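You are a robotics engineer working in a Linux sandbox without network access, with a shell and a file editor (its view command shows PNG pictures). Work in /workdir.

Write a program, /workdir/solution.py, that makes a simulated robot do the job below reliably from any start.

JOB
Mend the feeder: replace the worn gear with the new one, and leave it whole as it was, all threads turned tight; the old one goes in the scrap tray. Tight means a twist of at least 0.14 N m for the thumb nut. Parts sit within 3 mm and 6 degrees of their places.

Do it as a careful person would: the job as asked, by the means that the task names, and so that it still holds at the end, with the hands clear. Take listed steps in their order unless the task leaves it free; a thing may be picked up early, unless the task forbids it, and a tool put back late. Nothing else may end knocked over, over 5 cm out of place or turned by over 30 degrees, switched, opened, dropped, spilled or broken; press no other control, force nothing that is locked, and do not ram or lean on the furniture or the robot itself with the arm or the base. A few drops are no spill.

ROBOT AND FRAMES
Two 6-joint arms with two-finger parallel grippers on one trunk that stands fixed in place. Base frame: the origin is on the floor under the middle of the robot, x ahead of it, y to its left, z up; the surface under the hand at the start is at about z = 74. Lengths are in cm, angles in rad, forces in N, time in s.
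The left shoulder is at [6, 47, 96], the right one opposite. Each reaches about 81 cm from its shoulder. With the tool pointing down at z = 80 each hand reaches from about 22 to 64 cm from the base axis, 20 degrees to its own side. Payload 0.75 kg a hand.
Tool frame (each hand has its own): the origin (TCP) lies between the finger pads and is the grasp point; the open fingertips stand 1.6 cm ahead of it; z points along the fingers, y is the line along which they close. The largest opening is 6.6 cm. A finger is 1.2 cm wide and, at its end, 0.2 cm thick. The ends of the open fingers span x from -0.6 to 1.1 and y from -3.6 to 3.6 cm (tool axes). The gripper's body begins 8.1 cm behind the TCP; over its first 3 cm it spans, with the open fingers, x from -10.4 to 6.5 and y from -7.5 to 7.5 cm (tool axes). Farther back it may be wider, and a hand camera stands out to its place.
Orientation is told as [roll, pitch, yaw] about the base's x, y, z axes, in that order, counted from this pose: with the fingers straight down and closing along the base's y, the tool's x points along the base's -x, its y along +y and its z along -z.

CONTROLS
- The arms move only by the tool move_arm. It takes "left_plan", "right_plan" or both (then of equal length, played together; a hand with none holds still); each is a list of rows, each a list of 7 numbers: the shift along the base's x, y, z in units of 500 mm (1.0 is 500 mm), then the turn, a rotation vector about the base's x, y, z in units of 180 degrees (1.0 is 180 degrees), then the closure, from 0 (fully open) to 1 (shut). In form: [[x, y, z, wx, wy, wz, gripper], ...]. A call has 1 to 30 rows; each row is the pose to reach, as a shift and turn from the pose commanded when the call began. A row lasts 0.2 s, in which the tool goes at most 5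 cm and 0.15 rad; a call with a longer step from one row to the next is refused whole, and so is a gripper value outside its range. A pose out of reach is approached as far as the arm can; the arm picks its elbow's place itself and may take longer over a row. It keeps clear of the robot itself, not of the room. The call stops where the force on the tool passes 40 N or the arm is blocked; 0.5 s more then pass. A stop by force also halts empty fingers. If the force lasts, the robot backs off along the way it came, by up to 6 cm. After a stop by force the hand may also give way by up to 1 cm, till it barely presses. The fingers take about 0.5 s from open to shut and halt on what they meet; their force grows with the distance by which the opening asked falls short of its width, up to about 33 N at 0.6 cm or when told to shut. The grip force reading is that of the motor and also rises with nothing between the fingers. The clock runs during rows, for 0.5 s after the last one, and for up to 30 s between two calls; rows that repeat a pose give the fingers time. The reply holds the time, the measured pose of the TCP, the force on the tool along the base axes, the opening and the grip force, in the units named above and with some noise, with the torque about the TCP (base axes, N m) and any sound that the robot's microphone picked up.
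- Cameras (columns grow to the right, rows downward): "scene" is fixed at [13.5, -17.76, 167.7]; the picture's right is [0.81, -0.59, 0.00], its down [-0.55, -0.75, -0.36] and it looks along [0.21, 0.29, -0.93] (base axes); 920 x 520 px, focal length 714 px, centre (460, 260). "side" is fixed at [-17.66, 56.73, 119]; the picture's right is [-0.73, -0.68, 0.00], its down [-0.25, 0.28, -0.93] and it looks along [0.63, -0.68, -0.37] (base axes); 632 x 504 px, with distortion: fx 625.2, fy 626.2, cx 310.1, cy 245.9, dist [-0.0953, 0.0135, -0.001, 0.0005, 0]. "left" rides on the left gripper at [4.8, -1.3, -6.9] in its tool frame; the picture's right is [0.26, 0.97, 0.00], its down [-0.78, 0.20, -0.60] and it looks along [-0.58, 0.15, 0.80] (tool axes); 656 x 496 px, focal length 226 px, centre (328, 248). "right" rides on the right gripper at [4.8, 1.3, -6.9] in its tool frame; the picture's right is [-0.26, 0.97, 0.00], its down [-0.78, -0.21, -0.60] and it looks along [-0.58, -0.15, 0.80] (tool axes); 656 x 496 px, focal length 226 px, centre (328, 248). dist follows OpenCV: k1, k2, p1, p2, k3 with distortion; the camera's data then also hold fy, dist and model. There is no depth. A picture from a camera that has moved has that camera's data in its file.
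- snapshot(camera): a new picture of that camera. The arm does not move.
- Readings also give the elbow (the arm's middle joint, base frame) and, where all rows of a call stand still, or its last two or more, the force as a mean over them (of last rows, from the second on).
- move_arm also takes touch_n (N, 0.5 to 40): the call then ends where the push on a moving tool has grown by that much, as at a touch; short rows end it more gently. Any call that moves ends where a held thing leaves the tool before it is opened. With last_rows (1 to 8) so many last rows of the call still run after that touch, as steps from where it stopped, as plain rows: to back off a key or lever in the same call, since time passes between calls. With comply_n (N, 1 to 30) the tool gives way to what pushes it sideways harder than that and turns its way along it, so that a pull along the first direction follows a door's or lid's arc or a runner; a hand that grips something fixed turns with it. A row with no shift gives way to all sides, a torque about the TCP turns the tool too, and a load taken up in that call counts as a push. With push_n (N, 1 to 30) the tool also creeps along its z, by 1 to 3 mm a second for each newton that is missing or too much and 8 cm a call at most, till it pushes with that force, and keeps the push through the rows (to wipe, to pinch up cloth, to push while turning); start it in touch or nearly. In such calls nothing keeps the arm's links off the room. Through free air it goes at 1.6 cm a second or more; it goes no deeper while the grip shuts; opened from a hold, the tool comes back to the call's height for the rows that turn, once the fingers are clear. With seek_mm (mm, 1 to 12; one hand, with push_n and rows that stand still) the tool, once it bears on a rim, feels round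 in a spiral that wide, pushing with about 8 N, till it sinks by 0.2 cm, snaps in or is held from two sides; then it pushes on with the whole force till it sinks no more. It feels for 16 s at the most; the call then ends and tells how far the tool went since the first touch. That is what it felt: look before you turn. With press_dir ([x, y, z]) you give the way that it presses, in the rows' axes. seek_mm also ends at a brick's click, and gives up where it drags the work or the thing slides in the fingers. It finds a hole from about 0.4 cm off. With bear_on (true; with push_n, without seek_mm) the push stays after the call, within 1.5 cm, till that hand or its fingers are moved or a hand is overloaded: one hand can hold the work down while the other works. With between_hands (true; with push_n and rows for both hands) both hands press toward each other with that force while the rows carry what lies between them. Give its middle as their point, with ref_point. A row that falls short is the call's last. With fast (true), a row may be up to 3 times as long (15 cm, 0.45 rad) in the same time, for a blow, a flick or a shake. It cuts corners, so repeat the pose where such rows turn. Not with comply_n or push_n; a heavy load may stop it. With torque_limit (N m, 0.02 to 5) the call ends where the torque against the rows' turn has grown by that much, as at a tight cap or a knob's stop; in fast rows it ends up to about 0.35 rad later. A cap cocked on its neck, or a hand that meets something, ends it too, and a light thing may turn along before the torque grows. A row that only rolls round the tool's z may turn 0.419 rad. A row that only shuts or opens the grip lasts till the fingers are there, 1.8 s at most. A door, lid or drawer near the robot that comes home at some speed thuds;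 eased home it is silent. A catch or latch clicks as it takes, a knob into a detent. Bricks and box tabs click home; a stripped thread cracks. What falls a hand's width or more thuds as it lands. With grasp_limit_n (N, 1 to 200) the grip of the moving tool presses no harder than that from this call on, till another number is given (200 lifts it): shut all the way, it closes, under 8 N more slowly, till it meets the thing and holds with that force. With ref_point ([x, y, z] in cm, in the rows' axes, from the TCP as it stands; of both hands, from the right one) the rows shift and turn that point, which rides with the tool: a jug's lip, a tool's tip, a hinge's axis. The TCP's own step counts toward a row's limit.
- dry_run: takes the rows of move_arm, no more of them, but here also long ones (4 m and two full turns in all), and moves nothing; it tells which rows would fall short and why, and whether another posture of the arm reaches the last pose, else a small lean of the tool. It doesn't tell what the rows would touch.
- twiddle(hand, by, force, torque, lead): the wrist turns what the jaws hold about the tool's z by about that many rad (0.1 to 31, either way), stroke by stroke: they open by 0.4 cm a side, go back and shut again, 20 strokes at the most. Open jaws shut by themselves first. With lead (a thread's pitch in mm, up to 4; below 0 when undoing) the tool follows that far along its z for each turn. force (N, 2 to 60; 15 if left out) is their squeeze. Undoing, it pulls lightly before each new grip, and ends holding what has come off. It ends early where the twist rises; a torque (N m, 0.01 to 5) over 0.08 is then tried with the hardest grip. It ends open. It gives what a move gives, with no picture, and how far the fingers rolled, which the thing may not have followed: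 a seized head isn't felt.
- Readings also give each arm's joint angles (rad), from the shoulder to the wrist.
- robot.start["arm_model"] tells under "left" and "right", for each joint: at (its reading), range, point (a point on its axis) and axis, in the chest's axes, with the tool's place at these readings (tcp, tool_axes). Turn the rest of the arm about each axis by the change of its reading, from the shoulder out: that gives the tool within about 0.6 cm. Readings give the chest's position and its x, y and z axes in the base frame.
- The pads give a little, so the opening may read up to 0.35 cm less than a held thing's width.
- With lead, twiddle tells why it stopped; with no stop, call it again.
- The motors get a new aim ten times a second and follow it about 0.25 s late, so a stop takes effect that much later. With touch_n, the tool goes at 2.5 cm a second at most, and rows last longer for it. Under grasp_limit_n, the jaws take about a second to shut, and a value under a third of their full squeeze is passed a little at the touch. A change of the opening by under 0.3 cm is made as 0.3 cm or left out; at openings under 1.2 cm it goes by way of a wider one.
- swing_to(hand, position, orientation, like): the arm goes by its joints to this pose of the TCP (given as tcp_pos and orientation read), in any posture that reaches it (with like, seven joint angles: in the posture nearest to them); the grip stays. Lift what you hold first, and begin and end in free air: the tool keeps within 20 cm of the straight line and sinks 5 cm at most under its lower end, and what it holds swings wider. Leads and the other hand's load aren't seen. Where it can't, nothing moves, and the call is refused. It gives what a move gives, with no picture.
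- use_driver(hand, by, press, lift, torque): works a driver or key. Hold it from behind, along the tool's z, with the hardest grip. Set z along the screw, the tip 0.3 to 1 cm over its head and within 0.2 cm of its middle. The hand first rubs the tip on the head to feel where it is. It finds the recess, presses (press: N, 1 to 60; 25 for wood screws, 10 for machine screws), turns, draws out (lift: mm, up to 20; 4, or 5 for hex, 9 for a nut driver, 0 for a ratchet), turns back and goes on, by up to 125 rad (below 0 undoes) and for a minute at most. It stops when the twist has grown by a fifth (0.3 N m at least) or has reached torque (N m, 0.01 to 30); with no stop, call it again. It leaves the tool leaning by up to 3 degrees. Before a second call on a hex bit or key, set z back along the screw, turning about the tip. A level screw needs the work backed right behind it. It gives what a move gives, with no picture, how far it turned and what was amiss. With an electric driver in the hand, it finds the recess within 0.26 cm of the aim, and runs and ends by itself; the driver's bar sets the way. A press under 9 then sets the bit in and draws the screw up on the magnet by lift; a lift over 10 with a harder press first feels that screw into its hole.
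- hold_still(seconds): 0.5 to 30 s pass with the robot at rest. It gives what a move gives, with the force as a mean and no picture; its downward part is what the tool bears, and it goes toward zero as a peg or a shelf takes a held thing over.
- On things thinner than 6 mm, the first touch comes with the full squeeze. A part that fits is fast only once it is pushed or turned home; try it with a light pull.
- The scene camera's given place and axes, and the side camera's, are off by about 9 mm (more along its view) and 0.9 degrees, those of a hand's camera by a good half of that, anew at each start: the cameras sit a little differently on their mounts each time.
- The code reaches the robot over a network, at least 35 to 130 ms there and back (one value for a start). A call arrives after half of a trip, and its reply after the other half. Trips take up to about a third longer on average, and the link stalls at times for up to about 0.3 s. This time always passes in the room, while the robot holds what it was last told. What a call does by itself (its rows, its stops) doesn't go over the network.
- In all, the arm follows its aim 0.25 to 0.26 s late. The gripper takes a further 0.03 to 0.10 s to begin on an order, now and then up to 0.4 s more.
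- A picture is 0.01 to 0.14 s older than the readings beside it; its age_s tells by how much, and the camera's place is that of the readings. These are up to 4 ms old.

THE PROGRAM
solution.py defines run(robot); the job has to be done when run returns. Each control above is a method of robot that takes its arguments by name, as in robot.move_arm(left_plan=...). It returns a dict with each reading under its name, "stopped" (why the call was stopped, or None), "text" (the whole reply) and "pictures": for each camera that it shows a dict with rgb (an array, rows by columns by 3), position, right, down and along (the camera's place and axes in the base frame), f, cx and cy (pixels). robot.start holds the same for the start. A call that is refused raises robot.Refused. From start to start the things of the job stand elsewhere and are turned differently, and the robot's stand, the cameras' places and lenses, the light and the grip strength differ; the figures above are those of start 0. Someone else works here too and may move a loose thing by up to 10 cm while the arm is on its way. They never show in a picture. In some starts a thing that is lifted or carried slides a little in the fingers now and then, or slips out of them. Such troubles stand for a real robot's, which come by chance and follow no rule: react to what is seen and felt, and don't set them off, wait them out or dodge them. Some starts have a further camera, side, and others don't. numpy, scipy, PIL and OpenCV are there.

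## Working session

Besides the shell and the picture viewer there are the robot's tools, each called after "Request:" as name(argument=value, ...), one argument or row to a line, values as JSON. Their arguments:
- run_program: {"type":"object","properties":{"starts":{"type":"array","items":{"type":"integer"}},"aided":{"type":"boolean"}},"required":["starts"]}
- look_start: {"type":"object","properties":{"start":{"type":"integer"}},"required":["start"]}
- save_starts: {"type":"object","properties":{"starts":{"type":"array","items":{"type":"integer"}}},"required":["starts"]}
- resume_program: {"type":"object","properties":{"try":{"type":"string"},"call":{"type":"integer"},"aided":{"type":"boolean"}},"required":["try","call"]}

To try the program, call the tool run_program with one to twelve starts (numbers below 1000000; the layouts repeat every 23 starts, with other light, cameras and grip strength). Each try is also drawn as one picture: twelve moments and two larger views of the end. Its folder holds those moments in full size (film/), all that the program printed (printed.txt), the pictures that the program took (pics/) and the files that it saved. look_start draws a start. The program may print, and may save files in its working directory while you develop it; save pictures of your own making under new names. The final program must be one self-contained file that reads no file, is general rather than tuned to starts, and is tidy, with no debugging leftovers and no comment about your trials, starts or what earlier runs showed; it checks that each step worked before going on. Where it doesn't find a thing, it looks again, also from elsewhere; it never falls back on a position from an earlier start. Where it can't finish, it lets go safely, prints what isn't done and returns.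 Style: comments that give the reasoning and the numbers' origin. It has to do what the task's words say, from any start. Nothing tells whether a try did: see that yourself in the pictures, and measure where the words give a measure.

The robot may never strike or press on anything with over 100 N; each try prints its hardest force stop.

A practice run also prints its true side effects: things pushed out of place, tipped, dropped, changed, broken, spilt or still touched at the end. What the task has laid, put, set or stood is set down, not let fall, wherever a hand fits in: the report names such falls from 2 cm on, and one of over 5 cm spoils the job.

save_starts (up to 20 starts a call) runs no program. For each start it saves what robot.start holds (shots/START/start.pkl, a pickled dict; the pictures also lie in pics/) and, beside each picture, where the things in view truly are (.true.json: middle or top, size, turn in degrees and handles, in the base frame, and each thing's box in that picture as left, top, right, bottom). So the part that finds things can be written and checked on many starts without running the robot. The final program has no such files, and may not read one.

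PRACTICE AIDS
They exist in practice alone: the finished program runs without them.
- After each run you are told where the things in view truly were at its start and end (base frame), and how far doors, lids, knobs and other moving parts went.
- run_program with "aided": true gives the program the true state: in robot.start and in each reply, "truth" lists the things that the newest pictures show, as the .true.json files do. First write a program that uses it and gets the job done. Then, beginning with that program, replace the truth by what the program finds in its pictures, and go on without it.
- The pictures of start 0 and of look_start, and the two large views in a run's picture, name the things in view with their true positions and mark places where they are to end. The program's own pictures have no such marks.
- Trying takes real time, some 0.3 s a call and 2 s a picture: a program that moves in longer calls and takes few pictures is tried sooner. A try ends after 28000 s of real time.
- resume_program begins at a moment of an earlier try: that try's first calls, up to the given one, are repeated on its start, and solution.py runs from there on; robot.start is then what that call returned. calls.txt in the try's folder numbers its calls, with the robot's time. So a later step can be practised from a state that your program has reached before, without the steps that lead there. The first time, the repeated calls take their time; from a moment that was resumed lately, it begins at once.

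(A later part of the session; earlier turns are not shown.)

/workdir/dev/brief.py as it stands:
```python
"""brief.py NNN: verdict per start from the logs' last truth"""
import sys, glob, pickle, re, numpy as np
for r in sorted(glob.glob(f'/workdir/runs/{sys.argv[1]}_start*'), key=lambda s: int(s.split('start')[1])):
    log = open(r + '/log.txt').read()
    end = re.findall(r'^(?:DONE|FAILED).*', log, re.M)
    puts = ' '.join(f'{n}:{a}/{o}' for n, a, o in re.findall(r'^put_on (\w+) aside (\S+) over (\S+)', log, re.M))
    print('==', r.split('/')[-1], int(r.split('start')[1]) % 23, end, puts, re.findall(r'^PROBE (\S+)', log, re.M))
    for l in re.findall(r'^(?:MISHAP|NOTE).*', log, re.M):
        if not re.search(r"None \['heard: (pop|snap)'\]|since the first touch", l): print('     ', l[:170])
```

Request:
run_program(
  starts=[1035,1036,1037,1038,1039,1040,1041,1042,1043,1044,1045,1046],
  aided=true,
)

```text
start 1035: the program ran to its end; ended at 578 s after 517 calls; force stops 0; side effects: none; picture: runs/025_start1035/film.png
truly, at the start (base frame, cm): new gear middle [28.9, 13.4, 75.4], turned -53.0 degrees; feeder cover middle [41.0, 5.0, 81.6], turned -90.0 degrees; thumb nut middle [41.0, 1.7, 82.7], turned -90.0 degrees; feed wheel middle [41.0, 5.0, 83.2], turned -90.0 degrees; worn gear middle [41.0, 5.0, 80.0], turned -90.0 degrees; scrap tray top [41.4, -10.9, 74.4], turned -109.0 degrees; scrap tray middle [41.4, -10.9, 75.1], turned -109.0 degrees; spares dish middle [28.9, 13.4, 74.6], turned -53.0 degrees; feeder leaflet middle [62.1, 1.6, 87.3], turned -91.0 degrees; blue fuse middle [37.5, 35.2, 75.8], turned -90.0 degrees; terminal block middle [43.0, 35.2, 75.8], turned -90.0 degrees; red fuse middle [37.5,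 40.8, 75.8], turned -90.0 degrees; module stand middle [43.0, 38.0, 74.7], turned -90.0 degrees; terminal block middle [43.0, 40.8, 75.8], turned -90.0 degrees; memory card middle [48.5, 38.0, 76.2], turned -90.0 degrees
truly, at the end (base frame, cm): new gear middle [41.0, 14.0, 75.0], turned -54.0 degrees; feeder cover middle [28.6, 27.9, 74.4], turned -90.0 degrees; thumb nut middle [41.0, 18.1, 74.7], turned -155.0 degrees; feed wheel middle [28.8, 2.1, 74.8], turned -89.0 degrees; worn gear middle [41.4, -10.7, 75.4], turned -90.0 degrees; scrap tray top [41.5, -10.9, 74.4], turned -109.0 degrees; red fuse middle [37.5, 40.8, 75.8], turned -90.0 degrees; fan bridge middle [27.0, 59.0, 74.7], turned -87.0 degrees; blue fuse middle [37.5, 35.2, 75.8], turned -90.0 degrees; terminal block middle [43.0, 40.8, 75.8], turned -90.0 degrees; terminal block middle [43.0, 35.2, 75.8], turned -90.0 degrees; module stand middle [43.0, 38.0, 74.7], turned -90.0 degrees; memory card middle [48.5, 38.0, 76.2], turned -90.0 degrees; printer controller middle [43.5, 59.0, 76.5], turned -90.0 degrees; stepper driver middle [38.5, 76.6, 75.7], turned -86.0 degrees; spares dish middle [28.7, 13.5, 74.6], turned -53.0 degrees
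Trying again: the new gear slipped out of the fingers.
Trying again: the fingers have no proper hold of the new gear.
Trying again: the new gear slipped out of the fingers.
Trying again: the fingers have no proper hold of the new gear.
Trying again: the fingers have no proper hold of the new gear.
Trying again: the new gear is not where it was.
Trying again: the fingers have no proper hold of the new gear.
Trying again: the new gear is not where it was.
Not finished: all tries to put on the new gear have failed.

start 1036: the program ran to its end; ended at 707 s after 657 calls; force stops 0; side effects: none; picture: runs/025_start1036/film.png
truly, at the start (base frame, cm): new gear middle [54.4, 24.4, 75.4], turned -99.0 degrees; feeder cover middle [51.0, 10.0, 81.6], turned -90.0 degrees; thumb nut middle [51.0, 6.7, 82.7], turned -90.0 degrees; feed wheel middle [51.0, 10.0, 83.2], turned -90.0 degrees; worn gear middle [51.0, 10.0, 80.0], turned -90.0 degrees; scrap tray top [39.7, 18.2, 74.4], turned 70.0 degrees; scrap tray middle [39.7, 18.2, 75.1], turned 70.0 degrees; blue fuse middle [47.5, 40.2, 75.8], turned -90.0 degrees; red fuse middle [47.5, 45.8, 75.8], turned -90.0 degrees; terminal block middle [53.0, 40.2, 75.8], turned -90.0 degrees; spares dish middle [54.4, 24.4, 74.6], turned -99.0 degrees
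truly, at the end (base frame, cm): new gear middle [51.0, 10.0, 80.0], turned -100.0 degrees; feeder cover middle [51.0, 10.0, 81.6], turned -90.0 degrees; thumb nut middle [51.0, 6.7, 82.7], turned -176.0 degrees; feed wheel middle [51.0, 10.0, 83.2], turned -89.0 degrees; worn gear middle [39.7, 18.2, 75.4], turned -90.0 degrees; scrap tray top [39.7, 18.2, 74.4], turned 70.0 degrees; red fuse middle [47.5, 45.8, 75.8], turned -90.0 degrees; blue fuse middle [47.5, 40.2, 75.8], turned -90.0 degrees; fan bridge middle [37.0, 64.0, 74.7], turned -87.0 degrees; terminal block middle [53.0, 45.8, 75.8], turned -90.0 degrees; terminal block middle [53.0, 40.2, 75.8], turned -90.0 degrees; module stand middle [53.0, 43.0, 74.7], turned -90.0 degrees; scrap tray middle [39.7, 18.2, 75.1], turned 70.0 degrees; memory card middle [58.5, 43.0, 76.2], turned -90.0 degrees; spares dish middle [54.4, 24.4, 74.6], turned -99.0 degrees; printer controller middle [53.5, 64.0, 76.5], turned -90.0 degrees
Trying again: the fingers came down on something at the thumb nut.

start 1037: the program ran to its end; ended at 625 s after 600 calls; force stops 0; side effects: none; picture: runs/025_start1037/film.png
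truly, at the start (base frame, cm): new gear middle [33.4, 24.8, 75.4], turned -58.0 degrees; feeder cover middle [41.0, 15.0, 81.6], turned -90.0 degrees; thumb nut middle [41.0, 11.7, 82.7], turned -90.0 degrees; feed wheel middle [41.0, 15.0, 83.2], turned -90.0 degrees; worn gear middle [41.0, 15.0, 80.0], turned -90.0 degrees; scrap tray top [34.8, 4.7, 74.4], turned -79.0 degrees; scrap tray middle [34.8, 4.7, 75.1], turned -79.0 degrees; blue fuse middle [37.5, 45.2, 75.8], turned -90.0 degrees; terminal block middle [43.0, 45.2, 75.8], turned -90.0 degrees; red fuse middle [37.5, 50.8, 75.8], turned -90.0 degrees; memory card middle [48.5, 48.0, 76.2], turned -90.0 degrees; terminal block middle [43.0, 50.8, 75.8], turned -90.0 degrees; module stand middle [43.0, 48.0, 74.7], turned -90.0 degrees; spares dish middle [33.4, 24.8, 74.6], turned -58.0 degrees; feeder leaflet middle [65.9, 22.3, 87.3], turned -90.0 degrees
truly, at the end (base frame, cm): new gear middle [41.0, 15.0, 80.0], turned -57.0 degrees; feeder cover middle [41.0, 14.9, 81.6], turned -90.0 degrees; thumb nut middle [41.0, 11.7, 82.7], turned -177.0 degrees; feed wheel middle [41.0, 15.0, 83.2], turned -90.0 degrees; worn gear middle [34.6, 4.7, 75.4], turned -90.0 degrees; scrap tray top [34.8, 4.6, 74.4], turned -79.0 degrees; blue fuse middle [37.5, 45.2, 75.8], turned -90.0 degrees; red fuse middle [37.5, 50.8, 75.8], turned -90.0 degrees; terminal block middle [43.0, 45.2, 75.8], turned -90.0 degrees; terminal block middle [43.0, 50.8, 75.8], turned -90.0 degrees; module stand middle [43.0, 48.0, 74.7], turned -90.0 degrees; memory card middle [48.5, 48.0, 76.2], turned -90.0 degrees; spares dish middle [33.4, 24.8, 74.6], turned -58.0 degrees; fan bridge middle [27.0, 69.0, 74.7], turned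 -87.0 degrees; printer controller middle [43.5, 69.0, 76.5], turned -90.0 degrees

start 1038: the program ran to its end; ended at 671 s after 610 calls; force stops 0; side effects: none; picture: runs/025_start1038/film.png
truly, at the start (base frame, cm): new gear middle [37.9, 21.8, 75.4], turned -74.0 degrees; feeder cover middle [46.0, 15.0, 81.6], turned -90.0 degrees; thumb nut middle [46.0, 11.7, 82.7], turned -90.0 degrees; feed wheel middle [46.0, 15.0, 83.2], turned -90.0 degrees; worn gear middle [46.0, 15.0, 80.0], turned -90.0 degrees; scrap tray top [48.8, 2.4, 74.4], turned 43.0 degrees; scrap tray middle [48.8, 2.4, 75.1], turned 43.0 degrees; spares dish middle [37.9, 21.8, 74.6], turned -74.0 degrees; blue fuse middle [42.5, 45.2, 75.8], turned -90.0 degrees; terminal block middle [48.0, 45.2, 75.8], turned -90.0 degrees; red fuse middle [42.5, 50.8, 75.8], turned -90.0 degrees; feeder leaflet middle [69.9, 16.1, 87.3], turned -93.0 degrees; module stand middle [48.0, 48.0, 74.7], turned -90.0 degrees; terminal block middle [48.0, 50.8, 75.8], turned -90.0 degrees; memory card middle [53.5, 48.0, 76.2], turned -90.0 degrees
truly, at the end (base frame, cm): new gear middle [46.0, 15.0, 80.0], turned -75.0 degrees; feeder cover middle [46.1, 15.0, 81.6], turned -90.0 degrees; thumb nut middle [46.0, 11.7, 82.7], turned 164.0 degrees; feed wheel middle [46.0, 15.0, 83.2], turned -90.0 degrees; worn gear middle [47.8, 2.8, 75.4], turned -32.0 degrees; scrap tray top [48.8, 2.3, 74.4], turned 43.0 degrees; blue fuse middle [42.5, 45.2, 75.8], turned -90.0 degrees; red fuse middle [42.5, 50.8, 75.8], turned -90.0 degrees; terminal block middle [48.0, 45.2, 75.8], turned -90.0 degrees; terminal block middle [48.0, 50.8, 75.8], turned -90.0 degrees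; module stand middle [48.0, 48.0, 74.7], turned -90.0 degrees; memory card middle [53.5, 48.0, 76.2], turned -90.0 degrees; fan bridge middle [32.0, 69.0, 74.7], turned -87.0 degrees; spares dish middle [37.8, 21.8, 74.6], turned -74.0 degrees; printer controller middle [48.5, 69.0, 76.5], turned -90.0 degrees
Trying again: the thumb nut is not where it was.

start 1039: the program ran to its end; ended at 801 s after 727 calls; force stops 0; side effects: none; picture: runs/025_start1039/film.png
truly, at the start (base frame, cm): new gear middle [27.4, 14.5, 75.4], turned -111.0 degrees; feeder cover middle [41.0, 0.0, 81.6], turned -90.0 degrees; thumb nut middle [41.0, -3.3, 82.7], turned -90.0 degrees; feed wheel middle [41.0, 0.0, 83.2], turned -90.0 degrees; worn gear middle [41.0, 0.0, 80.0], turned -90.0 degrees; scrap tray top [40.6, -13.6, 74.4], turned -106.0 degrees; blue fuse middle [37.5, 30.2, 75.8], turned -90.0 degrees; terminal block middle [43.0, 30.2, 75.8], turned -90.0 degrees; spares dish middle [27.4, 14.5, 74.6], turned -111.0 degrees; scrap tray middle [40.6, -13.6, 75.1], turned -106.0 degrees; red fuse middle [37.5, 35.8, 75.8], turned -90.0 degrees; module stand middle [43.0, 33.0, 74.7], turned -90.0 degrees; memory card middle [48.5, 33.0, 76.2], turned -90.0 degrees; terminal block middle [43.0, 35.8, 75.8], turned -90.0 degrees; feeder leaflet middle [61.7, -0.4, 87.3], turned -90.0 degrees; printer controller middle [43.5, 54.0, 76.5], turned -90.0 degrees
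truly, at the end (base frame, cm): new gear middle [41.0, 0.0, 80.0], turned 143.0 degrees; feeder cover middle [41.0, 0.0, 81.6], turned -90.0 degrees; thumb nut middle [41.0, -3.3, 82.7], turned 64.0 degrees; feed wheel middle [41.0, 0.0, 83.2], turned -91.0 degrees; worn gear middle [40.6, -13.4, 75.4], turned -102.0 degrees; scrap tray top [40.6, -13.6, 74.4], turned -106.0 degrees; fan bridge middle [27.0, 54.0, 74.7], turned -87.0 degrees; red fuse middle [37.5, 35.8, 75.8], turned -90.0 degrees; terminal block middle [43.0, 35.8, 75.8], turned -90.0 degrees; blue fuse middle [37.5, 30.2, 75.8], turned -90.0 degrees; printer controller middle [43.5, 54.0, 76.5], turned -90.0 degrees; terminal block middle [43.0, 30.2, 75.8], turned -90.0 degrees; module stand middle [43.0, 33.0, 74.7], turned -90.0 degrees; memory card middle [48.5, 33.0, 76.2], turned -90.0 degrees; spares dish middle [27.5, 14.5, 74.6], turned -111.0 degrees; antistatic pad middle [44.0, 74.0, 74.3], turned -90.0 degrees
Trying again: the worn gear slipped out of the fingers.

start 1040: the program ran to its end; ended at 625 s after 623 calls; force stops 0; side effects: none; picture: runs/025_start1040/film.png
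truly, at the start (base frame, cm): new gear middle [28.0, 16.0, 75.4], turned -65.0 degrees; feeder cover middle [41.0, 5.0, 81.6], turned -90.0 degrees; thumb nut middle [41.0, 1.7, 82.7], turned -90.0 degrees; feed wheel middle [41.0, 5.0, 83.2], turned -90.0 degrees; worn gear middle [41.0, 5.0, 80.0], turned -90.0 degrees; scrap tray top [31.5, 1.2, 74.4], turned -85.0 degrees; blue fuse middle [37.5, 35.2, 75.8], turned -90.0 degrees; terminal block middle [43.0, 35.2, 75.8], turned -90.0 degrees; spares dish middle [28.0, 16.0, 74.6], turned -65.0 degrees; red fuse middle [37.5, 40.8, 75.8], turned -90.0 degrees; scrap tray middle [31.5, 1.2, 75.1], turned -85.0 degrees; terminal block middle [43.0, 40.8, 75.8], turned -90.0 degrees; module stand middle [43.0, 38.0, 74.7], turned -90.0 degrees; memory card middle [48.5, 38.0, 76.2], turned -90.0 degrees; feeder leaflet middle [64.0, 6.4, 87.3], turned -100.0 degrees
truly, at the end (base frame, cm): new gear middle [41.0, 5.0, 80.0], turned -65.0 degrees; feeder cover middle [41.0, 4.9, 81.6], turned -90.0 degrees; thumb nut middle [41.0, 1.7, 82.7], turned -179.0 degrees; feed wheel middle [41.0, 5.0, 83.2], turned -89.0 degrees; worn gear middle [31.6, 1.1, 75.4], turned -90.0 degrees; scrap tray top [31.5, 1.2, 74.4], turned -85.0 degrees; red fuse middle [37.5, 40.8, 75.8], turned -90.0 degrees; blue fuse middle [37.5, 35.2, 75.8], turned -90.0 degrees; terminal block middle [43.0, 40.8, 75.8], turned -90.0 degrees; fan bridge middle [27.0, 59.0, 74.7], turned -87.0 degrees; terminal block middle [43.0, 35.2, 75.8], turned -90.0 degrees; module stand middle [43.0, 38.0, 74.7], turned -90.0 degrees; memory card middle [48.5, 38.0, 76.2], turned -90.0 degrees; printer controller middle [43.5, 59.0, 76.5], turned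 -90.0 degrees; spares dish middle [28.0, 16.0, 74.6], turned -65.0 degrees; stepper driver middle [38.5, 76.6, 75.7], turned -86.0 degrees

start 1041: the program ran to its end; ended at 558 s after 464 calls; force stops 0; side effects: none; picture: runs/025_start1041/film.png
truly, at the start (base frame, cm): new gear middle [31.1, 19.7, 75.4], turned -78.0 degrees; feeder cover middle [46.0, 10.0, 81.6], turned -90.0 degrees; thumb nut middle [46.0, 6.7, 82.7], turned -90.0 degrees; feed wheel middle [46.0, 10.0, 83.2], turned -90.0 degrees; worn gear middle [46.0, 10.0, 80.0], turned -90.0 degrees; scrap tray top [44.4, -4.7, 74.4], turned -63.0 degrees; scrap tray middle [44.4, -4.7, 75.1], turned -63.0 degrees; spares dish middle [31.1, 19.7, 74.6], turned -78.0 degrees; blue fuse middle [42.5, 40.2, 75.8], turned -90.0 degrees; terminal block middle [48.0, 40.2, 75.8], turned -90.0 degrees; red fuse middle [42.5, 45.8, 75.8], turned -90.0 degrees; module stand middle [48.0, 43.0, 74.7], turned -90.0 degrees; terminal block middle [48.0, 45.8, 75.8], turned -90.0 degrees; memory card middle [53.5, 43.0, 76.2], turned -90.0 degrees; feeder leaflet middle [71.9, 10.8, 87.3], turned -89.0 degrees
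truly, at the end (base frame, cm): new gear middle [31.1, 19.7, 75.4], turned -78.0 degrees; feeder cover middle [50.3, 29.3, 74.4], turned -90.0 degrees; thumb nut middle [45.3, 22.2, 74.7], turned 176.0 degrees; feed wheel middle [34.5, 7.3, 74.8], turned -90.0 degrees; worn gear middle [31.8, 0.6, 75.0], turned -108.0 degrees; scrap tray top [44.4, -4.7, 74.4], turned -63.0 degrees; red fuse middle [42.5, 45.8, 75.8], turned -90.0 degrees; blue fuse middle [42.5, 40.2, 75.8], turned -90.0 degrees; terminal block middle [48.0, 45.8, 75.8], turned -90.0 degrees; terminal block middle [48.0, 40.2, 75.8], turned -90.0 degrees; module stand middle [48.0, 43.0, 74.7], turned -90.0 degrees; memory card middle [53.5, 43.0, 76.2], turned -90.0 degrees; spares dish middle [31.1, 19.7, 74.6], turned -78.0 degrees; printer controller middle [48.5, 64.0, 76.5], turned -90.0 degrees
Trying again: the worn gear slipped out of the fingers.
Trying again: the fingers have no proper hold of the worn gear.
Trying again: the fingers have no proper hold of the worn gear.
Trying again: the fingers have no proper hold of the worn gear.
Trying again: the fingers have no proper hold of the worn gear.
Trying again: the fingers have no proper hold of the worn gear.
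Trying again: the worn gear is not where it was.
Not finished: all tries to scrap the worn gear have failed.

start 1042: the program ran to its end; ended at 834 s after 745 calls; force stops 0; side effects: none; picture: runs/025_start1042/film.png
truly, at the start (base frame, cm): new gear middle [36.7, 10.0, 75.4], turned -57.0 degrees; feeder cover middle [46.0, -5.0, 81.6], turned -90.0 degrees; thumb nut middle [46.0, -8.3, 82.7], turned -90.0 degrees; feed wheel middle [46.0, -5.0, 83.2], turned -90.0 degrees; worn gear middle [46.0, -5.0, 80.0], turned -90.0 degrees; scrap tray top [41.6, -19.6, 74.4], turned 142.0 degrees; spares dish middle [36.7, 10.0, 74.6], turned -57.0 degrees; scrap tray middle [41.6, -19.6, 75.1], turned 142.0 degrees; blue fuse middle [42.5, 25.2, 75.8], turned -90.0 degrees; terminal block middle [48.0, 25.2, 75.8], turned -90.0 degrees; red fuse middle [42.5, 30.8, 75.8], turned -90.0 degrees; feeder leaflet middle [66.2, -10.9, 87.3], turned -92.0 degrees; module stand middle [48.0, 28.0, 74.7], turned -90.0 degrees; terminal block middle [48.0, 30.8, 75.8], turned -90.0 degrees
truly, at the end (base frame, cm): new gear middle [46.0, -5.0, 80.0], turned -42.0 degrees; feeder cover middle [46.0, -5.0, 81.6], turned -90.0 degrees; thumb nut middle [46.0, -8.3, 82.7], turned -104.0 degrees; feed wheel middle [46.0, -5.0, 83.2], turned -91.0 degrees; worn gear middle [41.7, -19.3, 75.4], turned -90.0 degrees; scrap tray top [41.6, -19.6, 74.4], turned 142.0 degrees; fan bridge middle [32.0, 49.0, 74.7], turned -87.0 degrees; red fuse middle [42.5, 30.8, 75.8], turned -90.0 degrees; printer controller middle [48.5, 49.0, 76.5], turned -90.0 degrees; stepper driver middle [43.5, 66.6, 75.7], turned -86.0 degrees; terminal block middle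 [48.0, 30.8, 75.8], turned -90.0 degrees; blue fuse middle [42.5, 25.2, 75.8], turned -90.0 degrees; scrap tray middle [41.6, -19.6, 75.1], turned 142.0 degrees; stepper driver middle [48.9, 66.6, 75.7], turned -98.0 degrees; stepper driver middle [43.5, 71.4, 75.7], turned 85.0 degrees; module stand middle [48.0, 28.0, 74.7], turned -90.0 degrees
Trying again: the thumb nut is not where it was.
Trying again: the fingers came down on something at the thumb nut.

start 1043: the program ran to its end; ended at 727 s after 690 calls; force stops 0; side effects: none; picture: runs/025_start1043/film.png
truly, at the start (base frame, cm): new gear middle [30.3, 11.9, 75.4], turned -108.0 degrees; feeder cover middle [41.0, 0.0, 81.6], turned -90.0 degrees; thumb nut middle [41.0, -3.3, 82.7], turned -90.0 degrees; feed wheel middle [41.0, 0.0, 83.2], turned -90.0 degrees; worn gear middle [41.0, 0.0, 80.0], turned -90.0 degrees; scrap tray top [35.7, -16.1, 74.4], turned -76.0 degrees; blue fuse middle [37.5, 30.2, 75.8], turned -90.0 degrees; terminal block middle [43.0, 30.2, 75.8], turned -90.0 degrees; spares dish middle [30.3, 11.9, 74.6], turned -108.0 degrees; red fuse middle [37.5, 35.8, 75.8], turned -90.0 degrees; scrap tray middle [35.7, -16.1, 75.1], turned -76.0 degrees; memory card middle [48.5, 33.0, 76.2], turned -90.0 degrees; terminal block middle [43.0, 35.8, 75.8], turned -90.0 degrees; module stand middle [43.0, 33.0, 74.7], turned -90.0 degrees; feeder leaflet middle [66.6, 1.1, 87.3], turned -89.0 degrees
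truly, at the end (base frame, cm): new gear middle [41.0, 0.0, 80.0], turned 164.0 degrees; feeder cover middle [41.0, 0.0, 81.6], turned -90.0 degrees; thumb nut middle [41.0, -3.3, 82.7], turned 91.0 degrees; feed wheel middle [41.0, 0.0, 83.2], turned -92.0 degrees; worn gear middle [35.7, -15.9, 75.4], turned -91.0 degrees; scrap tray top [35.7, -16.1, 74.4], turned -76.0 degrees; fan bridge middle [27.0, 54.0, 74.7], turned -87.0 degrees; red fuse middle [37.5, 35.8, 75.8], turned -90.0 degrees; blue fuse middle [37.5, 30.2, 75.8], turned -90.0 degrees; terminal block middle [43.0, 35.8, 75.8], turned -90.0 degrees; printer controller middle [43.5, 54.0, 76.5], turned -90.0 degrees; terminal block middle [43.0, 30.2, 75.8], turned -90.0 degrees; module stand middle [43.0, 33.0, 74.7], turned -90.0 degrees; memory card middle [48.5, 33.0, 76.2], turned -90.0 degrees; scrap tray middle [35.7, -16.1, 75.1], turned -76.0 degrees; spares dish middle [30.3, 11.9, 74.6], turned -108.0 degrees

start 1044: the program ran to its end; ended at 1832 s after 1809 calls; force stops 0; side effects: none; picture: runs/025_start1044/film.png
truly, at the start (base frame, cm): new gear middle [29.9, 15.5, 75.4], turned -106.0 degrees; feeder cover middle [46.0, 10.0, 81.6], turned -90.0 degrees; thumb nut middle [46.0, 6.7, 82.7], turned -90.0 degrees; feed wheel middle [46.0, 10.0, 83.2], turned -90.0 degrees; worn gear middle [46.0, 10.0, 80.0], turned -90.0 degrees; scrap tray top [43.6, -6.0, 74.4], turned -31.0 degrees; scrap tray middle [43.6, -6.0, 75.1], turned -31.0 degrees; spares dish middle [29.9, 15.5, 74.6], turned -106.0 degrees; blue fuse middle [42.5, 40.2, 75.8], turned -90.0 degrees; terminal block middle [48.0, 40.2, 75.8], turned -90.0 degrees; red fuse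 middle [42.5, 45.8, 75.8], turned -90.0 degrees; module stand middle [48.0, 43.0, 74.7], turned -90.0 degrees; terminal block middle [48.0, 45.8, 75.8], turned -90.0 degrees; memory card middle [53.5, 43.0, 76.2], turned -90.0 degrees; feeder leaflet middle [70.0, 16.4, 87.3], turned -86.0 degrees
truly, at the end (base frame, cm): new gear middle [46.0, 10.0, 80.0], turned -105.0 degrees; feeder cover middle [46.0, 10.1, 81.6], turned -90.0 degrees; thumb nut middle [46.0, 6.7, 82.7], turned -57.0 degrees; feed wheel middle [46.0, 10.0, 83.2], turned -89.0 degrees; worn gear middle [43.8, -5.8, 75.4], turned -82.0 degrees; scrap tray top [43.6, -5.9, 74.4], turned -31.0 degrees; red fuse middle [42.5, 45.8, 75.8], turned -90.0 degrees; blue fuse middle [42.5, 40.2, 75.8], turned -90.0 degrees; fan bridge middle [32.0, 64.0, 74.7], turned -87.0 degrees; terminal block middle [48.0, 45.8, 75.8], turned -90.0 degrees; terminal block middle [48.0, 40.2, 75.8], turned -90.0 degrees; module stand middle [48.0, 43.0, 74.7], turned -90.0 degrees; memory card middle [53.5, 43.0, 76.2], turned -90.0 degrees; printer controller middle [48.5, 64.0, 76.5], turned -90.0 degrees; spares dish middle [29.9, 15.5, 74.6], turned -106.0 degrees
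Trying again: the thumb nut slipped out of the fingers.
Trying again: the fingers have no proper hold of the thumb nut.
Trying again: the thumb nut does not get tight.
Trying again: the thumb nut does not get tight.
Trying again: the fingers have no proper hold of the thumb nut.
Trying again: the fingers came down on something at the thumb nut.

start 1045: the program ran to its end; ended at 709 s after 671 calls; force stops 0; side effects: none; picture: runs/025_start1045/film.png
truly, at the start (base frame, cm): new gear middle [32.7, 9.4, 75.4], turned -90.0 degrees; feeder cover middle [41.0, 0.0, 81.6], turned -90.0 degrees; thumb nut middle [41.0, -3.3, 82.7], turned -90.0 degrees; feed wheel middle [41.0, 0.0, 83.2], turned -90.0 degrees; worn gear middle [41.0, 0.0, 80.0], turned -90.0 degrees; scrap tray top [33.9, -18.2, 74.4], turned -60.0 degrees; spares dish middle [32.7, 9.4, 74.6], turned -90.0 degrees; blue fuse middle [37.5, 30.2, 75.8], turned -90.0 degrees; scrap tray middle [33.9, -18.2, 75.1], turned -60.0 degrees; terminal block middle [43.0, 30.2, 75.8], turned -90.0 degrees; red fuse middle [37.5, 35.8, 75.8], turned -90.0 degrees; module stand middle [43.0, 33.0, 74.7], turned -90.0 degrees; terminal block middle [43.0, 35.8, 75.8], turned -90.0 degrees; memory card middle [48.5, 33.0, 76.2], turned -90.0 degrees; feeder leaflet middle [63.1, -2.3, 87.3], turned -99.0 degrees
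truly, at the end (base frame, cm): new gear middle [41.0, 0.0, 80.0], turned -89.0 degrees; feeder cover middle [41.0, 0.0, 81.6], turned -90.0 degrees; thumb nut middle [41.0, -3.3, 82.7], turned 92.0 degrees; feed wheel middle [41.0, 0.0, 83.2], turned -90.0 degrees; worn gear middle [33.8, -18.4, 75.4], turned -91.0 degrees; scrap tray top [34.0, -18.2, 74.4], turned -60.0 degrees; fan bridge middle [27.0, 54.0, 74.7], turned -87.0 degrees; red fuse middle [37.5, 35.8, 75.8], turned -90.0 degrees; blue fuse middle [37.5, 30.2, 75.8], turned -90.0 degrees; terminal block middle [43.0, 35.8, 75.8], turned -90.0 degrees; printer controller middle [43.5, 54.0, 76.5], turned -90.0 degrees; terminal block middle [43.0, 30.2, 75.8], turned -90.0 degrees; module stand middle [43.0, 33.0, 74.7], turned -90.0 degrees; memory card middle [48.5, 33.0, 76.2], turned -90.0 degrees; scrap tray middle [34.0, -18.2, 75.1], turned -60.0 degrees; stepper driver middle [38.5, 71.6, 75.7], turned -86.0 degrees

start 1046: the program ran to its end; ended at 650 s after 610 calls; force stops 0; side effects: none; picture: runs/025_start1046/film.png
truly, at the start (base frame, cm): new gear middle [31.0, 28.2, 75.4], turned -62.0 degrees; feeder cover middle [46.0, 15.0, 81.6], turned -90.0 degrees; thumb nut middle [46.0, 11.7, 82.7], turned -90.0 degrees; feed wheel middle [46.0, 15.0, 83.2], turned -90.0 degrees; worn gear middle [46.0, 15.0, 80.0], turned -90.0 degrees; scrap tray top [43.5, 4.5, 74.4], turned -119.0 degrees; scrap tray middle [43.5, 4.5, 75.1], turned -119.0 degrees; spares dish middle [31.0, 28.2, 74.6], turned -62.0 degrees; blue fuse middle [42.5, 45.2, 75.8], turned -90.0 degrees; terminal block middle [48.0, 45.2, 75.8], turned -90.0 degrees; red fuse middle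 [42.5, 50.8, 75.8], turned -90.0 degrees; terminal block middle [48.0, 50.8, 75.8], turned -90.0 degrees; module stand middle [48.0, 48.0, 74.7], turned -90.0 degrees; memory card middle [53.5, 48.0, 76.2], turned -90.0 degrees; feeder leaflet middle [71.1, 22.6, 87.3], turned -86.0 degrees; fan bridge middle [32.0, 69.0, 74.7], turned -87.0 degrees
truly, at the end (base frame, cm): new gear middle [46.0, 15.0, 80.0], turned -62.0 degrees; feeder cover middle [46.0, 15.0, 81.6], turned -90.0 degrees; thumb nut middle [46.0, 11.7, 82.7], turned -178.0 degrees; feed wheel middle [46.0, 15.0, 83.2], turned -60.0 degrees; worn gear middle [43.6, 4.3, 75.4], turned -60.0 degrees; scrap tray top [43.7, 4.2, 74.4], turned -119.0 degrees; blue fuse middle [42.5, 45.2, 75.8], turned -90.0 degrees; red fuse middle [42.5, 50.8, 75.8], turned -90.0 degrees; spares dish middle [31.0, 28.2, 74.6], turned -62.0 degrees; terminal block middle [48.0, 45.2, 75.8], turned -90.0 degrees; terminal block middle [48.0, 50.8, 75.8], turned -90.0 degrees; module stand middle [48.0, 48.0, 74.7], turned -90.0 degrees; memory card middle [53.5, 48.0, 76.2], turned -90.0 degrees; printer controller middle [48.5, 69.0, 76.5], turned -90.0 degrees
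```

```bash
cd /workdir; python3 dev/brief.py 025 | cut -c1-200 | grep -v "NOTE.*left the tool"; for s in 1035 1041 1039 1044; do echo "=== $s"; grep -B3 -A9 "^MISHAP.*slipped" runs/025_start$s/log.txt | grep -v "^fixed\|^held\|^PIC" | cut -c1-150; done
```

```text
== 025_start1035 0 ['FAILED all tries to put on the new gear have failed']  []
      MISHAP the new gear slipped out of the fingers #318
      MISHAP the fingers have no proper hold of the new gear #351
      MISHAP the new gear slipped out of the fingers #387
      MISHAP the fingers have no proper hold of the new gear #411
      MISHAP the fingers have no proper hold of the new gear #441
      MISHAP the new gear is not where it was #462
      MISHAP the fingers have no proper hold of the new gear #489
      MISHAP the new gear is not where it was #508
== 025_start1036 1 ['DONE #657'] new:0.08/-0.01 cover:0.06/-0.04 nut:0.10/-0.09 wheel:0.03/0.10 ['0.20']
      MISHAP the fingers came down on something at the thumb nut #455
== 025_start1037 2 ['DONE #600'] new:0.11/-0.13 cover:0.05/-0.08 nut:0.04/-0.07 wheel:0.04/-0.01 ['0.23']
== 025_start1038 3 ['DONE #610'] new:0.11/-0.18 cover:0.08/-0.07 nut:0.08/-0.12 wheel:0.22/0.91 wheel:0.05/0.08 ['0.23']
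      MISHAP the thumb nut is not where it was #364
== 025_start1039 4 ['DONE #727'] new:0.06/0.05 cover:0.05/0.06 nut:0.05/-0.03 wheel:0.06/0.06 ['0.21']
      MISHAP the worn gear slipped out of the fingers #225
== 025_start1040 5 ['DONE #623'] new:0.09/-0.15 cover:0.03/-0.01 nut:0.04/-0.05 wheel:0.04/0.04 ['0.21']
== 025_start1041 6 ['FAILED all tries to scrap the worn gear have failed']  []
      MISHAP the worn gear slipped out of the fingers #271
      MISHAP the fingers have no proper hold of the worn gear #301
      MISHAP the fingers have no proper hold of the worn gear #335
      MISHAP the fingers have no proper hold of the worn gear #367
      MISHAP the fingers have no proper hold of the worn gear #402
      MISHAP the fingers have no proper hold of the worn gear #435
      MISHAP the worn gear is not where it was #454
== 025_start1042 7 ['DONE #745'] new:0.05/-0.05 cover:0.21/2.20 cover:0.10/0.08 nut:0.08/-0.08 wheel:0.02/0.02 ['0.22']
      MISHAP the thumb nut is not where it was #433
      MISHAP the fingers came down on something at the thumb nut #451
== 025_start1043 8 ['DONE #690'] new:0.26/0.32 new:0.34/-0.08 cover:0.06/0.08 nut:0.05/0.11 wheel:0.03/-0.03 ['0.18']
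== 025_start1044 9 ['DONE #1809'] new:0.08/-0.08 cover:0.05/-0.03 nut:0.06/-0.08 nut:0.04/-0.12 wheel:0.08/-0.04 ['0.32']
      MISHAP the thumb nut slipped out of the fingers #445
      MISHAP the fingers have no proper hold of the thumb nut #550
      MISHAP the thumb nut does not get tight #883
      MISHAP the thumb nut does not get tight #1290
      MISHAP the fingers have no proper hold of the thumb nut #1376
      MISHAP the fingers came down on something at the thumb nut #1404
== 025_start1045 10 ['DONE #671'] new:0.03/0.00 cover:0.06/0.03 nut:0.03/-0.05 wheel:0.04/0.03 ['0.18']
== 025_start1046 11 ['DONE #610'] new:0.08/-0.12 cover:0.32/2.16 cover:0.05/-0.02 nut:0.13/-0.14 wheel:0.13/-0.04 ['0.18']
=== 1035
   step #316 p [-12.06   8.59   0.92] off [-0.01  0.02] lean [-0.1  0. ] B -5.1 F [ 2 -3] tw 0.01 w 1.47 q2 1.86 lead [  1 -31  -7  -1   2  -1]
   step #317 p [-12.12   8.68   1.24] off [-0.07  0.1 ] lean [ 0.1 -0.2] B -4.8 F [ 1 -1] tw -0.08 w 1.47 q2 1.86 lead [  2 -33  -7  -3  -3   1]
NOTE 318 left stopped in row 11 (left hand): the held thing left the tool; the commanded pose is now the measured one ['stopped in row 11 (left hand):
MISHAP the new gear slipped out of the fingers #318
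   step #320 p [-1.32  0.6  13.8 ] off [ 0.   -0.02] lean [-0.3  0.8] B -4.1 F [ 0 -1] tw 0.04 w 2.80 q2 1.07 lead [  0 -20  -5  -1   1   0]
sits new 0.09 4 [-0.01 -0.   -0.28]
      TRUE new [-5.   10.3   0.01] est-true [  4.99 -10.3    4.71] yaw 165.00 tilt 103 est tilt 0.12
MOVE find new #324
sight new ['0.79 [-4.94 10.69]', '0.78 [-4.95 10.69]', '0.47 [-5.73 10.21]', '0.21 [-16.13   4.87]']
      TRUE new [-5.   10.3   0.01] est-true [ 0.06  0.4  -0.01] yaw 165.00 tilt 103 est tilt 0.01
--
   step #385 p [-4.51 10.51  1.6 ] off [ 0.07 -0.06] lean [-0.7  0.5] B 0.9 F [ 1 -1] tw -0.05 w 2.78 q2 1.73 lead [ -4 -10  -7   5   4  -4]
shut #386 p [-4.53 10.53  1.64] off [ 0.04 -0.04] lean [-0.4  0.4] B 3.6 F [-2  1] tw 0.03 w 1.70 q2 1.73 lead [ -3 -10  -4   3  -2  -2]
NOTE 387 left stopped in row 1 (left hand): the held thing left the tool; the commanded pose is now the measured one ['stopped in row 1 (left hand): t
MISHAP the new gear slipped out of the fingers #387
   step #389 p [-4.31 10.2   3.49] off [ 0.07 -0.25] lean [-1.1  1.4] B -4.2 F [ 2 -3] tw 0.04 w 2.80 q2 1.73 lead [  0 -17  -1   1  -3   2]
MOVE find new #391
sight new ['0.86 [-4.24 10.54]', '0.84 [-4.55 10.58]', '0.39 [-5.08  9.61]']
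      TRUE new [-4.4  10.4   0.11] est-true [ 0.16  0.14 -0.11] yaw 179.00 tilt 90 est tilt 0.01
MOVE put on new #394
stance new yaw -90.62 lean 0.00 room 1.52 cost 0.00
=== 1041
   step #270 p [-13.07  -8.52   0.77] off [-0.01  0.02] lean [0.6 0.2] B -5.1 F [4 7] tw -0.05 w 1.48 q2 1.06 lead [ -2 -42  -9  -2   0   1]
stance worn yaw -90.91 lean 0.33 room 1.94 cost 0.05
NOTE 271 right stopped in row 5 (right hand): the held thing left the tool; the commanded pose is now the measured one ['stopped in row 5 (right hand)
MISHAP the worn gear slipped out of the fingers #271
   step #273 p [-11.17 -10.05  12.91] off [0.02 0.02] lean [0.6 0.6] B -3.4 F [0 1] tw 0.03 w 2.59 q2 0.95 lead [  0 -23  -1   0   1   0]
   step #274 p [-11.08 -10.01  13.58] off [0.11 0.07] lean [0.3 0.3] B -4.8 F [1 0] tw 0.08 w 2.59 q2 0.94 lead [  0 -24   2   2  -2   0]
MOVE find worn #276
sight worn ['0.77 [-14.44  -8.23]', '0.45 [-10.89   7.26]', '0.45 [-10.89   7.26]', '0.36 [ -8.6  -28.39]', '0.26 [-18.65  12.57]']
      TRUE worn [-14.4   -8.5    0.11] est-true [-0.04  0.27 -0.11] yaw -93.00 tilt 90 est tilt 0.01
MOVE scrap worn #279
stance worn yaw -90.91 lean 0.00 room 2.94 cost 0.00
=== 1039
   step #222 p [ 0.06 -0.01  5.42] off [-0.02 -0.01] lean [-0.1  0.3] B -5.2 F [1 2] tw -0.03 w 1.50 q2 0.70 lead [  0 -42  -8  -4   8   1]
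   step #223 p [ 0.06 -0.03  5.77] off [-0.03 -0.03] lean [-0.   0.4] B -6.6 F [3 4] tw 0.05 w 1.50 q2 0.69 lead [  0 -45  -5  -4   6   1]
   step #224 p [ 0.04 -0.03  6.19] off [-0.04 -0.03] lean [-0.   0.5] B -6.0 F [0 1] tw -0.00 w 1.50 q2 0.68 lead [  0 -48   0  -3   1   0]
MISHAP the worn gear slipped out of the fingers #225
   step #227 p [ 0.1  -0.54  8.3 ] off [-0.08 -0.16] lean [-0.   0.6] B -4.2 F [3 3] tw 0.02 w 2.65 q2 0.67 lead [  1 -39  -1  -1  -9   1]
   step #228 p [ 0.05 -0.53  8.78] off [-0.12 -0.15] lean [0.  0.7] B -3.5 F [0 0] tw 0.02 w 2.65 q2 0.66 lead [  1 -40   1   0 -18  -1]
   step #229 p [ 0.27 -0.26  9.47] off [0.09 0.11] lean [-0.5  0. ] B -4.4 F [10 13] tw 0.04 w 2.65 q2 0.64 lead [  1 -38   6   0 -13  -1]
sits worn 1.00 32 [-0.02 -0.04  0.09]
      TRUE worn [0.   0.   5.01] est-true [-0.01 -0.03  0.08] yaw -101.00 tilt 0 est tilt 0.41
MOVE scrap worn #233
=== 1044
   step #443 p [-6.33 10.36  0.14] off [-0.25  0.12] lean [ 0.6 -0.6] B -4.8 F [ 2 -1] tw -0.03 w 2.07 q2 1.73 lead [  0 -39  -2   3  -5  -1]
   step #444 p [-6.21 10.26  0.73] off [-0.13  0.02] lean [ 0.3 -0.3] B -4.4 F [ 4 -3] tw -0.04 w 2.07 q2 1.73 lead [  0 -34  -5   1  -3   0]
NOTE 445 left stopped in row 4 (left hand): the held thing left the tool; the commanded pose is now the measured one ['stopped in row 4 (left hand): t
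MISHAP the thumb nut slipped out of the fingers #445
   step #447 p [-5.79 10.04 11.58] off [ 0.1  -0.09] lean [-0.4  0.3] B -4.3 F [ 1 -1] tw 0.07 w 3.20 q2 1.67 lead [  0 -18  -4   0   9  -1]
MOVE find nut #449
sight nut ['0.78 [-9.46 12.12]', '0.78 [-9.46 12.12]', '0.40 [-18.2    9.63]', '0.31 [-20.     3.49]', '-0.13 [ -8.13 -28.61]']
      TRUE nut [-9.5  12.3   0.01] est-true [ 0.04 -0.18 -0.01] yaw -141.00 tilt 180 est tilt 0.00
MOVE put on nut #452
stance nut yaw -0.01 lean 0.00 room 2.20 cost 0.04
```

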